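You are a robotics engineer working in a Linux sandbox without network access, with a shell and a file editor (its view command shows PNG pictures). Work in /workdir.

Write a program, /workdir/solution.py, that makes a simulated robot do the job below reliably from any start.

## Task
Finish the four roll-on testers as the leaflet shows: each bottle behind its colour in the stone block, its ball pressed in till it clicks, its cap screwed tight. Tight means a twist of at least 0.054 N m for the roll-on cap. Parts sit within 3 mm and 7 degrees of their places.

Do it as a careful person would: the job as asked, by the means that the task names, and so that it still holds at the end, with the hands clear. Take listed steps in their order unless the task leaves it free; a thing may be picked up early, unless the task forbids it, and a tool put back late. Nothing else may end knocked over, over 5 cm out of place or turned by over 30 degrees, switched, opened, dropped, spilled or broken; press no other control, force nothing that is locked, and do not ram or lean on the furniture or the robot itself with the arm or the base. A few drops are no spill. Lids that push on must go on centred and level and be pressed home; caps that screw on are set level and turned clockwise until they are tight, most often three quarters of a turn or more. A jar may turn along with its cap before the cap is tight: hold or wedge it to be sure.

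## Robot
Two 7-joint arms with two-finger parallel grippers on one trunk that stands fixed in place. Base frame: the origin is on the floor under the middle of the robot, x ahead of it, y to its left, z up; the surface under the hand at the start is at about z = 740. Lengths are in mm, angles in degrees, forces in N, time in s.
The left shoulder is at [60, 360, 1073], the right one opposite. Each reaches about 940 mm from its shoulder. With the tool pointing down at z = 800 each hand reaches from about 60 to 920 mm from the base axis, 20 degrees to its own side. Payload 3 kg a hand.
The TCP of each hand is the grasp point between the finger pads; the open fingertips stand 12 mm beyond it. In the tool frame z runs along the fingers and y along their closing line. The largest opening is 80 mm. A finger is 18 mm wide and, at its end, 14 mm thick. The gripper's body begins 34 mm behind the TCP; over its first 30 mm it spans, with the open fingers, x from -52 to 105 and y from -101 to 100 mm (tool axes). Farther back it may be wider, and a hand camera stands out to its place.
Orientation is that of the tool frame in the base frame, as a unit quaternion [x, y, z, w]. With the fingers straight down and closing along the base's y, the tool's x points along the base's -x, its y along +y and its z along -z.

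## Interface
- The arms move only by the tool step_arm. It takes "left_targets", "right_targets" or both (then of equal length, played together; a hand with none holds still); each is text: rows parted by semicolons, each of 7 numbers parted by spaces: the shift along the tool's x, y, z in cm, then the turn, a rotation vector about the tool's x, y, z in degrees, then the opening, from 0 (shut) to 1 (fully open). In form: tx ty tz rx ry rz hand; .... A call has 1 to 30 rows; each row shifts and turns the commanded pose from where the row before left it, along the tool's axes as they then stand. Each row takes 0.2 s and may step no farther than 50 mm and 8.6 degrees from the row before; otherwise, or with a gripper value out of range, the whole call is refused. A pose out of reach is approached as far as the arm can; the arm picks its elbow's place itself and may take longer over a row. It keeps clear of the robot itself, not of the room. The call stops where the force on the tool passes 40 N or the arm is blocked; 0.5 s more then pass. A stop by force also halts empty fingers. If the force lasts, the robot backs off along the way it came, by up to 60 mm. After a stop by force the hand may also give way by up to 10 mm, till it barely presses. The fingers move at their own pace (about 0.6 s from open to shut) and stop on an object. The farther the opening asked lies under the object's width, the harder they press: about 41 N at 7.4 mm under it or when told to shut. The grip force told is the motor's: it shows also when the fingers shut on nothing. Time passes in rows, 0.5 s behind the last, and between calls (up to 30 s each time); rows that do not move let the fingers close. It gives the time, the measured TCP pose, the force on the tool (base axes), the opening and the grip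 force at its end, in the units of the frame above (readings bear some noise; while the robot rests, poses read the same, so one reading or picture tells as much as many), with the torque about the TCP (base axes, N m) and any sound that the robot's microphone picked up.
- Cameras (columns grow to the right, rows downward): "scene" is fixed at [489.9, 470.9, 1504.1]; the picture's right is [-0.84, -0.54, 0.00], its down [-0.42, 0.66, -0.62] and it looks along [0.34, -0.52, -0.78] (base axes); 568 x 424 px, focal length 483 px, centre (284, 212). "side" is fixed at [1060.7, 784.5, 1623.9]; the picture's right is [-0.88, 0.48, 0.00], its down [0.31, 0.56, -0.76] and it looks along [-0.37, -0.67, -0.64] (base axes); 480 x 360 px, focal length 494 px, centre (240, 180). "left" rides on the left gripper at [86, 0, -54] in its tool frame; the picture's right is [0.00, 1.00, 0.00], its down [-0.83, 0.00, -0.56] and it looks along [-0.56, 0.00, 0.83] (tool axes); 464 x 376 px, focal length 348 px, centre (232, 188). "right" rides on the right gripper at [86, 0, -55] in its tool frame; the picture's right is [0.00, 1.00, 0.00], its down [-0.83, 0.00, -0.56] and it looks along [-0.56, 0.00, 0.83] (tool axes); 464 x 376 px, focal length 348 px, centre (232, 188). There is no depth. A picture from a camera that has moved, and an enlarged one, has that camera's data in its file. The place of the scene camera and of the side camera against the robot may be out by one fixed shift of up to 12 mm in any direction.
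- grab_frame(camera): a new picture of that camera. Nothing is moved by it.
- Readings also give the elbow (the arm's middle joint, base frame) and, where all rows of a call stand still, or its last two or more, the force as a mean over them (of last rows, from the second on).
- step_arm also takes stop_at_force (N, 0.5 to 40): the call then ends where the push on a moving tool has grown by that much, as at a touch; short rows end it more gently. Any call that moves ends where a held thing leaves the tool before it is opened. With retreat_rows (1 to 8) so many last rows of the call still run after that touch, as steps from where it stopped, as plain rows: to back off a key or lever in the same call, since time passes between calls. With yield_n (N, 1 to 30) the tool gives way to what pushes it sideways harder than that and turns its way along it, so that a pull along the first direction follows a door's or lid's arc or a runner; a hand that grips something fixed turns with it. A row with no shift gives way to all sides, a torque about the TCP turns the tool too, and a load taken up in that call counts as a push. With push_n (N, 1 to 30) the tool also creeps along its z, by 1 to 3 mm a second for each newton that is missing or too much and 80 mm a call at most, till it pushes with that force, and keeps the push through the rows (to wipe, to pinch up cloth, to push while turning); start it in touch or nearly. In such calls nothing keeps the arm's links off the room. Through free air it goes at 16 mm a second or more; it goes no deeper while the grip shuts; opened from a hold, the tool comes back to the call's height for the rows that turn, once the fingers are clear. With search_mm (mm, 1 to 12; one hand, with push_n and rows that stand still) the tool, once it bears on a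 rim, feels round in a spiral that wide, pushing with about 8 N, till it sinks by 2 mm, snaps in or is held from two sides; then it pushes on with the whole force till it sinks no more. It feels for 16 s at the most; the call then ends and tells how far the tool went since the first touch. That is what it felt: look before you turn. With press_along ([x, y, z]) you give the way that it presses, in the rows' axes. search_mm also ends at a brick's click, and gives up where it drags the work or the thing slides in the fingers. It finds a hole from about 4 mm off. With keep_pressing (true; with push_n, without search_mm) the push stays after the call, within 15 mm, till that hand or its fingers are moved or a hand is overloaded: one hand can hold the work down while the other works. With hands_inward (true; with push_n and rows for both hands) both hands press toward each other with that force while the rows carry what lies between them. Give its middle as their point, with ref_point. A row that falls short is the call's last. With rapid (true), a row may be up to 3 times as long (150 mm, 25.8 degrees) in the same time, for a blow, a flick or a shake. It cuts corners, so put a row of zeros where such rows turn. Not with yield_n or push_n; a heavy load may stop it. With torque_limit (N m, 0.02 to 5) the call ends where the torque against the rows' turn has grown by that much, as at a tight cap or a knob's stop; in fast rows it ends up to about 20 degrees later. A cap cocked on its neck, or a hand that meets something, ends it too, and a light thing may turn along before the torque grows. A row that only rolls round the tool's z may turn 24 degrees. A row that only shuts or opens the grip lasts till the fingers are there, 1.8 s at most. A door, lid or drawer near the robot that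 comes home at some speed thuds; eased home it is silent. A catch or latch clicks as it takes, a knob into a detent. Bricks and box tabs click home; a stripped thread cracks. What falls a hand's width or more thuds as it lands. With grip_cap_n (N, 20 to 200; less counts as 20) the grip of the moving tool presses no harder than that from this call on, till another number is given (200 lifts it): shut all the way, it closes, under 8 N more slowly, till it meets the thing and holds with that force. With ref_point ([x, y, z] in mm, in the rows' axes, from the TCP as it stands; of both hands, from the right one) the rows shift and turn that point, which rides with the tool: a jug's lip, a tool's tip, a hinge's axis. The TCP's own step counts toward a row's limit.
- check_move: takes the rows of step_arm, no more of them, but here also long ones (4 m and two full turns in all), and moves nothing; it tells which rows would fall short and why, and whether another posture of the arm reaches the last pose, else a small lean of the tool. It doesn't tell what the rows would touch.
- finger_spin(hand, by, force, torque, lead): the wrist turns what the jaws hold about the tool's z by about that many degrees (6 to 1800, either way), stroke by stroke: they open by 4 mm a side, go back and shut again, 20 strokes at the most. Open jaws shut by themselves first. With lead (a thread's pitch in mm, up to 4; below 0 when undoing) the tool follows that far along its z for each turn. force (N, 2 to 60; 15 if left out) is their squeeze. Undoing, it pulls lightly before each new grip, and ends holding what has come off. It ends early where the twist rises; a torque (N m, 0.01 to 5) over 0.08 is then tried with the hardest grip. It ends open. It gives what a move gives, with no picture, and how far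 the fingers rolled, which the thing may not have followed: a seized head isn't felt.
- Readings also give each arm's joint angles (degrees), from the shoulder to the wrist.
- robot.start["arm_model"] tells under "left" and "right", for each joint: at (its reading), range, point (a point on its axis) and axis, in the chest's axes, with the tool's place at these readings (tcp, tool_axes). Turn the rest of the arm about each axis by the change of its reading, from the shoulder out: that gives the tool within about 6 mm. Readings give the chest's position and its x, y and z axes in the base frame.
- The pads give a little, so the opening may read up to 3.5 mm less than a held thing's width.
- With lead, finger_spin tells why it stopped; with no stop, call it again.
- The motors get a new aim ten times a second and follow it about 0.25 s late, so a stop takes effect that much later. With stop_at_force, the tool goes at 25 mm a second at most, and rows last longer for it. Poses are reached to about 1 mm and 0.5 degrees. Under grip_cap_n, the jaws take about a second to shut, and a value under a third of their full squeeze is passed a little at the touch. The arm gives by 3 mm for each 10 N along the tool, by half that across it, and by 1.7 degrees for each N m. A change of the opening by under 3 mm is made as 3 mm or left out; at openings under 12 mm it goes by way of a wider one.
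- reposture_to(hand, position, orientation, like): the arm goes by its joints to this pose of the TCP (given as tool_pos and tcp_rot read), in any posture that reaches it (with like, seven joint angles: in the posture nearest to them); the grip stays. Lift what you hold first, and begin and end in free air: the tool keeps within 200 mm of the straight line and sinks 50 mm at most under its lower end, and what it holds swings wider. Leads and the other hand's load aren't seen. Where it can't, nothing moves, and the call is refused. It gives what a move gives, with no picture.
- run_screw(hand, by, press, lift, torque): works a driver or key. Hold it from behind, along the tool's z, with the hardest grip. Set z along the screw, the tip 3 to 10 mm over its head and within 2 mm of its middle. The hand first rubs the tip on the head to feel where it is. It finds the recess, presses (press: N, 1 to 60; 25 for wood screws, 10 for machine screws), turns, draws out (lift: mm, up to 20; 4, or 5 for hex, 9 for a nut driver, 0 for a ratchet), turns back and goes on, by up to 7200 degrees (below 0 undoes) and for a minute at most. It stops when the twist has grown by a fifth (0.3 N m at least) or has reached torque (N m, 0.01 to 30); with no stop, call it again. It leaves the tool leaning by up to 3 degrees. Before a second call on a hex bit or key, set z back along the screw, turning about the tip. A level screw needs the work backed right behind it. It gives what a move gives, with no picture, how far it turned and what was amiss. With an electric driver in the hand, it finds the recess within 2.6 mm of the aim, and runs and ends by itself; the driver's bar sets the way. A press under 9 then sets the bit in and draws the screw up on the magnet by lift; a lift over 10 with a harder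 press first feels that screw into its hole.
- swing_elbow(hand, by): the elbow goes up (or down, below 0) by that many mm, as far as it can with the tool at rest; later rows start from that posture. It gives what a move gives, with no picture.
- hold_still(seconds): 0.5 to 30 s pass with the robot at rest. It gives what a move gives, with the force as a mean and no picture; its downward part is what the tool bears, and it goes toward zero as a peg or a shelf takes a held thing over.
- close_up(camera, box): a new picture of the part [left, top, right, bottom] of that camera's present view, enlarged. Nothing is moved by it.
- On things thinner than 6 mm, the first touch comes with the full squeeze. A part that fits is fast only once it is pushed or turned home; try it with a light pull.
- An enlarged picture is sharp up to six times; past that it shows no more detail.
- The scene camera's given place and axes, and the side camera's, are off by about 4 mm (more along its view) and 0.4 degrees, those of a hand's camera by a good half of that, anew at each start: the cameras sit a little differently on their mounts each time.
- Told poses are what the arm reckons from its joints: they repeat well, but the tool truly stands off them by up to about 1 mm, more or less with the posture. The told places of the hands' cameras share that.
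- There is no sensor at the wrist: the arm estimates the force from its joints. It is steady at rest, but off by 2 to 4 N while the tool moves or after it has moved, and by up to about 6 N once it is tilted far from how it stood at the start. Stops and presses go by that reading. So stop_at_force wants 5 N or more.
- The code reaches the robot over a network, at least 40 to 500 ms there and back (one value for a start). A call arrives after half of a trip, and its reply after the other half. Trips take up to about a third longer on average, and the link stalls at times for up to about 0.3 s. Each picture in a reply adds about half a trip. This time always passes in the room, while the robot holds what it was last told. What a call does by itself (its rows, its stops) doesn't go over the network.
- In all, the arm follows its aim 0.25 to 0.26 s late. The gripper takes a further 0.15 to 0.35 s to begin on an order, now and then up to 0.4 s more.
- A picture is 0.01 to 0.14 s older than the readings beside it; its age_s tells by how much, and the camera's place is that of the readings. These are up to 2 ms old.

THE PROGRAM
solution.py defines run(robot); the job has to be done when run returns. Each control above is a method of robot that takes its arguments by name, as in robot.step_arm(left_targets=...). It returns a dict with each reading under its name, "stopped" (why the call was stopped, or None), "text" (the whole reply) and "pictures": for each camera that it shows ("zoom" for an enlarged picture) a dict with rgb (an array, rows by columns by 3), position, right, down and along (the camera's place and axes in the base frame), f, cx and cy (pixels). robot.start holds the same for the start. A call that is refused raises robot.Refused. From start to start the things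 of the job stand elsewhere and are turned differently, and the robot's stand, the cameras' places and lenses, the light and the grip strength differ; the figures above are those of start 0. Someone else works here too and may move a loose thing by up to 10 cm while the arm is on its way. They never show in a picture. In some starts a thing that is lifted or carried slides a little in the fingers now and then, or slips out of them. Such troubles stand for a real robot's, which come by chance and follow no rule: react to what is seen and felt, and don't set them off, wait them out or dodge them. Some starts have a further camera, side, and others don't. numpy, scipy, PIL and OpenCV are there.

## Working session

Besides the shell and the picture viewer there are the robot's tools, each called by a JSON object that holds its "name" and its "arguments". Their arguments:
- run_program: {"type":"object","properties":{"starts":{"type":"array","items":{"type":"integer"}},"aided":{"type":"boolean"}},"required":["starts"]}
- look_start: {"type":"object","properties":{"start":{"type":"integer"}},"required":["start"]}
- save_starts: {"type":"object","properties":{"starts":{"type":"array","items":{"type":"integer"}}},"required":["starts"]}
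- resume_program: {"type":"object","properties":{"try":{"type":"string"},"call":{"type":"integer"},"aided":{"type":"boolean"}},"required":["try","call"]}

Start 0 reads:
clock: 0.0
left_tool_pos: [470.7, 210.7, 1065.3]
left_tcp_rot: [0.0, 1.0, 0.0, 0.0]
left_ft_force: [0.0, 0.0, 0.0]
left_torque: [0.0, 0.0, 0.0]
left_opening: 80.0
left_grasp_force: 0.0
left_joint angles: [11.6, -18.8, 8.0, 139.5, 3.0, 59.1, 17.6]
left_elbow: [34.1, 354.1, 1398.0]
right_tool_pos: [553.7, -337.5, 1033.2]
right_tcp_rot: [0.0, 1.0, 0.0, 0.0]
right_ft_force: [0.0, 0.0, 0.0]
right_torque: [0.0, 0.0, 0.0]
right_opening: 80.0
right_grasp_force: 0.1
right_joint angles: [2.1, -6.6, 0.5, 132.1, 0.1, 54.5, 2.5]
right_elbow: [105.9, -357.9, 1396.0]
chest position: [-0.1, 0.1, 1073.1]
chest axes: [[1.0, 0.0004, 0.0], [-0.0004, 1.0, 0.0], [0.0, 0.0, 1.0]]
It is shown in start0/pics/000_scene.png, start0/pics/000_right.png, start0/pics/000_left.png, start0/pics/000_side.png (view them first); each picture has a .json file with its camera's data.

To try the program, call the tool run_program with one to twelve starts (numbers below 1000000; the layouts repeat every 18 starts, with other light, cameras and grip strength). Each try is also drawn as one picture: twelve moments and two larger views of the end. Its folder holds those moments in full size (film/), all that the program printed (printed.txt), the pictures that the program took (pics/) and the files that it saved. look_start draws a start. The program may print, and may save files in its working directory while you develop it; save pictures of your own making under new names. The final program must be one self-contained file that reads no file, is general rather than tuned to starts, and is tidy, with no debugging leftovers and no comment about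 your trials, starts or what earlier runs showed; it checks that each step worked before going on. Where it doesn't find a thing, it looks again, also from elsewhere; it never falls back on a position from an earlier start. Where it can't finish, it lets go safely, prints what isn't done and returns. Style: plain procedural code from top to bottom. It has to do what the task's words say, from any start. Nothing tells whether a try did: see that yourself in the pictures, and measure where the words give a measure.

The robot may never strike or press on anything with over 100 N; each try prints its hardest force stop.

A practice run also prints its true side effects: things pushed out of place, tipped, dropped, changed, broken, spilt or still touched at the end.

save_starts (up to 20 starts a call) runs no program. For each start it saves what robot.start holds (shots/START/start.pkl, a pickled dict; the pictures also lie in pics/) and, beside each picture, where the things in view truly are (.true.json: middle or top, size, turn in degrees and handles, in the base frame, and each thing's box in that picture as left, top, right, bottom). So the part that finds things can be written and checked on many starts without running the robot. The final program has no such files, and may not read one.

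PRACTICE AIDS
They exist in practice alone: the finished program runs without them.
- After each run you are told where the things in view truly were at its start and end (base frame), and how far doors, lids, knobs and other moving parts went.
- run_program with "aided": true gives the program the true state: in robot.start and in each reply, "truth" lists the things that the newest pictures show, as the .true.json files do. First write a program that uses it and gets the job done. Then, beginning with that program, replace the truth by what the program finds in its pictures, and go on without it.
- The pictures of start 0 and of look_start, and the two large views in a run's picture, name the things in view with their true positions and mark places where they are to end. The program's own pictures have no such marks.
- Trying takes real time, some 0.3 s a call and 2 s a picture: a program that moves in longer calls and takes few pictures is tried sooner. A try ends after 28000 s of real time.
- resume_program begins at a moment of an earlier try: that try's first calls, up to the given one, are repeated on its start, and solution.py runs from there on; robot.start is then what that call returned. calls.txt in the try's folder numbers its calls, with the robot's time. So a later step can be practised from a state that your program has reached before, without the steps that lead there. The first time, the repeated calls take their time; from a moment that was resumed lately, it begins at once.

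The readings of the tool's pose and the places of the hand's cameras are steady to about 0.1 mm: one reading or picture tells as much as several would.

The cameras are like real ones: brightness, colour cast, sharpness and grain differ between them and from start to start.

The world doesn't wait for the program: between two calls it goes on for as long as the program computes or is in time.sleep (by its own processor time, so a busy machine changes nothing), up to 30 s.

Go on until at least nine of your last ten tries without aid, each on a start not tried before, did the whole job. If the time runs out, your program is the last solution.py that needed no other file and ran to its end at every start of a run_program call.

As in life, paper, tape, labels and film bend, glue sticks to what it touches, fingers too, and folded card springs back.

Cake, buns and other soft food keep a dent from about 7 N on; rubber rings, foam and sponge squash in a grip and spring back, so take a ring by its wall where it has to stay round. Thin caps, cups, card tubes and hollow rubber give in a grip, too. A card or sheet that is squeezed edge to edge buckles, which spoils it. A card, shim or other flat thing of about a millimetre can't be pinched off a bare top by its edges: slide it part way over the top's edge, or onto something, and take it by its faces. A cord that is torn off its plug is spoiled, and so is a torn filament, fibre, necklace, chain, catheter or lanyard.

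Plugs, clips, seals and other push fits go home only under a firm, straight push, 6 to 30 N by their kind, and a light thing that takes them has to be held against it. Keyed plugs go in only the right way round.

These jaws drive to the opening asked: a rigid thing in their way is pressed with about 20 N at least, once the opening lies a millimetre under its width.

```bash
cd /workdir; ls -laR . | head -50; cat start0/pics/*.json; nproc; free -g; python3 -V
```

```text
.:
total 16
drwxr-xr-x  4 agent agent 4096 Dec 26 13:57 .
drwxr-xr-x 22 root  root  4096 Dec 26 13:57 ..
drwxr-xr-x  2 agent agent 4096 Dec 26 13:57 pics
drwxr-xr-x  3 agent agent 4096 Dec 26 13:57 start0

./pics:
total 8
drwxr-xr-x 2 agent agent 4096 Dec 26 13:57 .
drwxr-xr-x 4 agent agent 4096 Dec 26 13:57 ..

./start0:
total 12
drwxr-xr-x 3 agent agent 4096 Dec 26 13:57 .
drwxr-xr-x 4 agent agent 4096 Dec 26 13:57 ..
drwxr-xr-x 2 agent agent 4096 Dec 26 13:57 pics

./start0/pics:
total 1184
drwxr-xr-x 2 agent agent   4096 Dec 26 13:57 .
drwxr-xr-x 3 agent agent   4096 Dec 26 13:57 ..
-rw-r--r-- 1 agent agent    193 Jan  1  1970 000_left.json
-rw-r--r-- 1 agent agent 229814 Jan  1  1970 000_left.png
-rw-r--r-- 1 agent agent    193 Jan  1  1970 000_right.json
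-rw-r--r-- 1 agent agent 244654 Jan  1  1970 000_right.png
-rw-r--r-- 1 agent agent    196 Jan  1  1970 000_scene.json
-rw-r--r-- 1 agent agent 385508 Jan  1  1970 000_scene.png
-rw-r--r-- 1 agent agent    196 Jan  1  1970 000_side.json
-rw-r--r-- 1 agent agent 319341 Jan  1  1970 000_side.png
{"position": [384.4, 211.0, 1119.9], "right": [-0.0003, 1.0, 0.0001], "down": [0.8267, 0.0002, 0.5626], "along": [0.5626, 0.0003, -0.8267], "f": 347.8, "cx": 232.0, "cy": 188.0, "age_s": 0.022}{"position": [468.4, -337.5, 1088.0], "right": [-0.0002, 1.0, 0.0005], "down": [0.827, -0.0002, 0.5623], "along": [0.5623, 0.0006, -0.827], "f": 347.8, "cx": 232.0, "cy": 188.0, "age_s": 0.022}{"position": [489.9, 470.9, 1504.1], "right": [-0.8395, -0.5434, 0.0], "down": [-0.4247, 0.6561, -0.6238], "along": [0.339, -0.5237, -0.7816], "f": 482.9, "cx": 284.0, "cy": 212.0, "age_s": 0.082}{"position": [1060.7, 784.5, 1623.9], "right": [-0.8763, 0.4817, 0.0], "down": [0.3106, 0.565, -0.7644], "along": [-0.3682, -0.6699, -0.6448], "f": 494.5, "cx": 240.0, "cy": 180.0, "age_s": 0.083}2
               total        used        free      shared  buff/cache   available
Mem:               3           0           3           0           0           3
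Swap:              0           0           0
Python 3.13.15
```

View /workdir/start0/pics/000_scene.png

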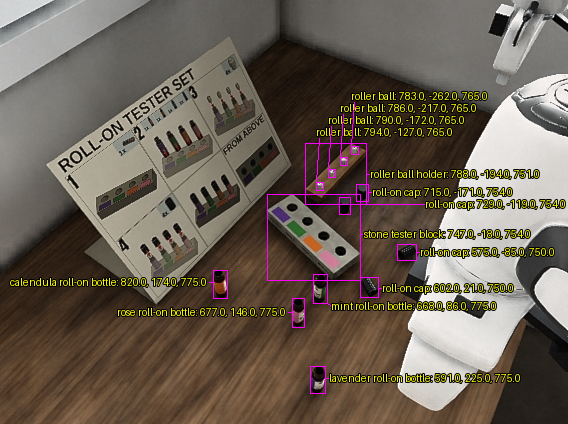

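View /workdir/start0/pics/000_right.png

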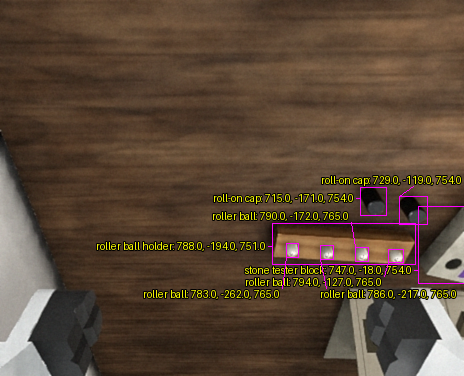

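View /workdir/start0/pics/000_left.png

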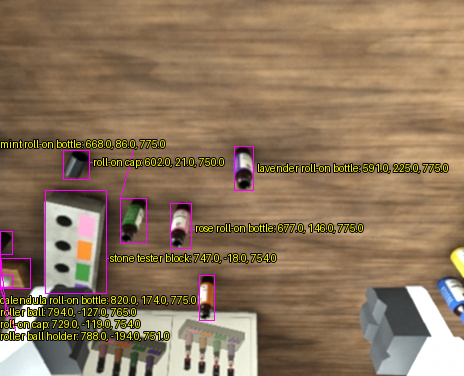

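View /workdir/start0/pics/000_side.png

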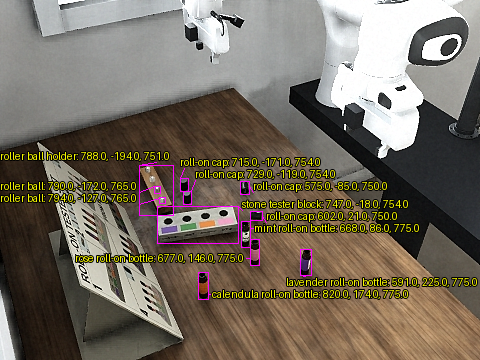

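{"name": "save_starts", "arguments": {"starts": [0,1,2,3,4,5,6,7,8,9,10,11,12,13,14,15,16,17]}}

```text
shots/0: start.pkl, pics/000_scene.true.json, pics/000_right.true.json, pics/000_left.true.json, pics/000_side.true.json
shots/1: start.pkl, pics/000_scene.true.json, pics/000_right.true.json, pics/000_left.true.json, pics/000_side.true.json
shots/2: start.pkl, pics/000_scene.true.json, pics/000_right.true.json, pics/000_left.true.json, pics/000_side.true.json
shots/3: start.pkl, pics/000_scene.true.json, pics/000_right.true.json, pics/000_left.true.json, pics/000_side.true.json
shots/4: start.pkl, pics/000_scene.true.json, pics/000_right.true.json, pics/000_left.true.json, pics/000_side.true.json
shots/5: start.pkl, pics/000_scene.true.json, pics/000_right.true.json, pics/000_left.true.json, pics/000_side.true.json
shots/6: start.pkl, pics/000_scene.true.json, pics/000_right.true.json, pics/000_left.true.json, pics/000_side.true.json
shots/7: start.pkl, pics/000_scene.true.json, pics/000_right.true.json, pics/000_left.true.json, pics/000_side.true.json
shots/8: start.pkl, pics/000_scene.true.json, pics/000_right.true.json, pics/000_left.true.json, pics/000_side.true.json
shots/9: start.pkl, pics/000_scene.true.json, pics/000_right.true.json, pics/000_left.true.json, pics/000_side.true.json
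shots/10: start.pkl, pics/000_scene.true.json, pics/000_right.true.json, pics/000_left.true.json, pics/000_side.true.json
shots/11: start.pkl, pics/000_scene.true.json, pics/000_right.true.json, pics/000_left.true.json, pics/000_side.true.json
shots/12: start.pkl, pics/000_scene.true.json, pics/000_right.true.json, pics/000_left.true.json, pics/000_side.true.json
shots/13: start.pkl, pics/000_scene.true.json, pics/000_right.true.json, pics/000_left.true.json, pics/000_side.true.json
shots/14: start.pkl, pics/000_scene.true.json, pics/000_right.true.json, pics/000_left.true.json, pics/000_side.true.json
shots/15: start.pkl, pics/000_scene.true.json, pics/000_right.true.json, pics/000_left.true.json, pics/000_side.true.json
shots/16: start.pkl, pics/000_scene.true.json, pics/000_right.true.json, pics/000_left.true.json, pics/000_side.true.json
shots/17: start.pkl, pics/000_scene.true.json, pics/000_right.true.json, pics/000_left.true.json, pics/000_side.true.json
```

```bash
cd /workdir; ls shots/0 shots/0/pics; cat shots/0/pics/000_scene.true.json; python3 -c "
import pickle
d=pickle.load(open('shots/0/start.pkl','rb'))
for k,v in d.items():
    if k=='pictures':
        for c,p in v.items(): print(c,{a:(b if a!='rgb' else b.shape) for a,b in p.items()})
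    else: print(k,repr(v))
"
```

```text
shots/0:
pics
start.pkl

shots/0/pics:
000_left.json
000_left.png
000_left.true.json
000_right.json
000_right.png
000_right.true.json
000_scene.json
000_scene.png
000_scene.true.json
000_side.json
000_side.png
000_side.true.json
{"time_s": 0.0, "things": [{"name": "stone tester block", "centre": [747.0, -18.0, 754.0], "size": [192.0, 68.0, 28.0], "yaw": 163.0, "tilt": 0, "foot_top_z": [740.0, 768.0], "box": [267, 194, 360, 280]}, {"name": "lavender roll-on bottle", "centre": [591.0, 225.0, 775.0], "size": [20.0, 20.0, 70.0], "yaw": -124.0, "tilt": 0, "foot_top_z": [740.0, 810.0], "box": [310, 366, 325, 393]}, {"name": "mint roll-on bottle", "centre": [668.0, 86.0, 775.0], "size": [20.0, 20.0, 70.0], "yaw": 167.0, "tilt": 0, "foot_top_z": [740.0, 810.0], "box": [313, 274, 327, 303]}, {"name": "calendula roll-on bottle", "centre": [820.0, 174.0, 775.0], "size": [20.0, 20.0, 70.0], "yaw": -43.0, "tilt": 0, "foot_top_z": [740.0, 810.0], "box": [213, 270, 227, 298]}, {"name": "rose roll-on bottle", "centre": [677.0, 146.0, 775.0], "size": [20.0, 20.0, 70.0], "yaw": -85.0, "tilt": 0, "foot_top_z": [740.0, 810.0], "box": [292, 298, 304, 327]}, {"name": "roller ball", "centre": [794.0, -127.0, 765.0], "size": [14.0, 14.0, 22.0], "yaw": -95.0, "tilt": 0, "foot_top_z": [754.0, 776.0], "box": [316, 182, 323, 190]}, {"name": "roll-on cap", "centre": [729.0, -119.0, 754.0], "size": [21.0, 21.0, 29.0], "yaw": -89.0, "tilt": 0, "foot_top_z": [740.0, 769.0], "box": [339, 197, 350, 214]}, {"name": "roller ball", "centre": [790.0, -172.0, 765.0], "size": [14.0, 14.0, 22.0], "yaw": -95.0, "tilt": 0, "foot_top_z": [754.0, 776.0], "box": [328, 169, 335, 177]}, {"name": "roll-on cap", "centre": [715.0, -171.0, 754.0], "size": [21.0, 21.0, 29.0], "yaw":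 -114.0, "tilt": 0, "foot_top_z": [740.0, 769.0], "box": [356, 184, 368, 201]}, {"name": "roller ball", "centre": [786.0, -217.0, 765.0], "size": [14.0, 14.0, 22.0], "yaw": -95.0, "tilt": 0, "foot_top_z": [754.0, 776.0], "box": [340, 157, 347, 165]}, {"name": "roll-on cap", "centre": [602.0, 21.0, 750.0], "size": [21.0, 21.0, 29.0], "yaw": -34.0, "tilt": 90, "foot_top_z": [740.0, 761.0], "box": [360, 277, 378, 297]}, {"name": "roller ball", "centre": [783.0, -262.0, 765.0], "size": [14.0, 14.0, 22.0], "yaw": -95.0, "tilt": 0, "foot_top_z": [754.0, 776.0], "box": [351, 146, 358, 154]}, {"name": "roll-on cap", "centre": [575.0, -85.0, 750.0], "size": [21.0, 21.0, 29.0], "yaw": -116.0, "tilt": 90, "foot_top_z": [740.0, 761.0], "box": [397, 244, 416, 260]}, {"name": "roller ball holder", "centre": [788.0, -194.0, 751.0], "size": [176.0, 40.0, 22.0], "yaw": -95.0, "tilt": 0, "foot_top_z": [740.0, 762.0], "box": [305, 143, 366, 204]}]}stopped None
text 'clock: 0.0\nleft_tool_pos: [470.7, 210.7, 1065.3]\nleft_tcp_rot: [0.0, 1.0, 0.0, 0.0]\nleft_ft_force: [0.0, 0.0, 0.0]\nleft_torque: [0.0, 0.0, 0.0]\nleft_opening: 80.0\nleft_grasp_force: 0.0\nleft_joint angles: [11.6, -18.8, 8.0, 139.5, 3.0, 59.1, 17.6]\nleft_elbow: [34.1, 354.1, 1398.0]\nright_tool_pos: [553.7, -337.5, 1033.2]\nright_tcp_rot: [0.0, 1.0, 0.0, 0.0]\nright_ft_force: [0.0, 0.0, 0.0]\nright_torque: [0.0, 0.0, 0.0]\nright_opening: 80.0\nright_grasp_force: 0.1\nright_joint angles: [2.1, -6.6, 0.5, 132.1, 0.1, 54.5, 2.5]\nright_elbow: [105.9, -357.9, 1396.0]\nchest position: [-0.1, 0.1, 1073.1]\nchest axes: [[1.0, 0.0004, 0.0], [-0.0004, 1.0, 0.0], [0.0, 0.0, 1.0]]'
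clock 0.0
left_tool_pos [470.7, 210.7, 1065.3]
left_tcp_rot [0.0, 1.0, 0.0, 0.0]
left_ft_force [0.0, 0.0, 0.0]
left_torque [0.0, 0.0, 0.0]
left_opening 80.0
left_grasp_force 0.0
left_joint angles [11.6, -18.8, 8.0, 139.5, 3.0, 59.1, 17.6]
left_elbow [34.1, 354.1, 1398.0]
right_tool_pos [553.7, -337.5, 1033.2]
right_tcp_rot [0.0, 1.0, 0.0, 0.0]
right_ft_force [0.0, 0.0, 0.0]
right_torque [0.0, 0.0, 0.0]
right_opening 80.0
right_grasp_force 0.1
right_joint angles [2.1, -6.6, 0.5, 132.1, 0.1, 54.5, 2.5]
right_elbow [105.9, -357.9, 1396.0]
chest position [-0.1, 0.1, 1073.1]
chest axes [[1.0, 0.0004, 0.0], [-0.0004, 1.0, 0.0], [0.0, 0.0, 1.0]]
scene {'position': array([ 489.9,  470.9, 1504.1]), 'right': array([-0.8395, -0.5434,  0.    ]), 'down': array([-0.4247,  0.6561, -0.6238]), 'along': array([ 0.339 , -0.5237, -0.7816]), 'f': 482.9, 'cx': 284.0, 'cy': 212.0, 'age_s': 0.082, 'rgb': (424, 568, 3)}
right {'position': array([ 468.4, -337.5, 1088. ]), 'right': array([-2.e-04,  1.e+00,  5.e-04]), 'down': array([ 8.270e-01, -2.000e-04,  5.623e-01]), 'along': array([ 5.623e-01,  6.000e-04, -8.270e-01]), 'f': 347.8, 'cx': 232.0, 'cy': 188.0, 'age_s': 0.022, 'rgb': (376, 464, 3)}
left {'position': array([ 384.4,  211. , 1119.9]), 'right': array([-3.e-04,  1.e+00,  1.e-04]), 'down': array([8.267e-01, 2.000e-04, 5.626e-01]), 'along': array([ 5.626e-01,  3.000e-04, -8.267e-01]), 'f': 347.8, 'cx': 232.0, 'cy': 188.0, 'age_s': 0.022, 'rgb': (376, 464, 3)}
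side {'position': array([1060.7,  784.5, 1623.9]), 'right': array([-0.8763,  0.4817,  0.    ]), 'down': array([ 0.3106,  0.565 , -0.7644]), 'along': array([-0.3682, -0.6699, -0.6448]), 'f': 494.5, 'cx': 240.0, 'cy': 180.0, 'age_s': 0.083, 'rgb': (360, 480, 3)}
arm_model {'left': {'at': [11.61, -18.81, 7.95, 139.52, 2.99, 59.11, 17.63], 'range': [[-164.0, 164.0], [-99.0, 99.0], [-164.0, 164.0], [6.0, 174.0], [-164.0, 164.0], [-33.0, 179.0], [-209.0, 119.0]], 'point': [[60.0, 360.0, 0.0], [60.0, 360.0, 0.0], [-39.8, 380.5, 299.1], [33.7, 353.8, 325.5], [386.8, 237.1, 199.3], [386.8, 237.1, 199.3], [470.8, 210.5, 92.4]], 'axis': [[0.0, 0.0, -1.0], [0.2013, 0.9795, 0.0], [0.3159, -0.0649, -0.9466], [0.3276, 0.9438, 0.0446], [-0.8183, 0.2598, 0.5127], [0.3025, 0.9532, -0.0002], [-0.0007, 0.0005, 1.0]], 'slides': [False, False, False, False, False, False, False], 'tcp': [470.9, 210.4, -7.6], 'tool_axes': [[-1.0, -0.0005, -0.0007], [-0.0005, 1.0, -0.0005], [0.0007, -0.0005, -1.0]]}, 'right': {'at': [2.14, -6.59, 0.45, 132.15, 0.07, 54.45, 2.53], 'range': [[-164.0, 164.0], [-99.0, 99.0], [-164.0, 164.0], [6.0, 174.0], [-164.0, 164.0], [-33.0, 179.0], [-209.0, 119.0]], 'point': [[60.0, -360.0, 0.0], [60.0, -360.0, 0.0], [23.8, -361.4, 313.9], [105.6, -357.6, 323.4], [465.6, -341.5, 167.2], [465.6, -341.5, 167.2], [553.5, -337.6, 60.2]], 'axis': [[0.0, 0.0, 1.0], [-0.0374, 0.9993, 0.0], [-0.1147, -0.0043, 0.9934], [-0.0452, 0.999, -0.0009], [0.8127, 0.0363, -0.5815], [-0.0446, 0.999, 0.0], [-0.0001, 0.0, -1.0]], 'slides': [False, False, False, False, False, False, False], 'tcp': [553.5, -337.6, -39.8], 'tool_axes': [[-1.0, -0.0004, 0.0001], [-0.0004, 1.0, 0.0], [-0.0001, 0.0, -1.0]]}}
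```

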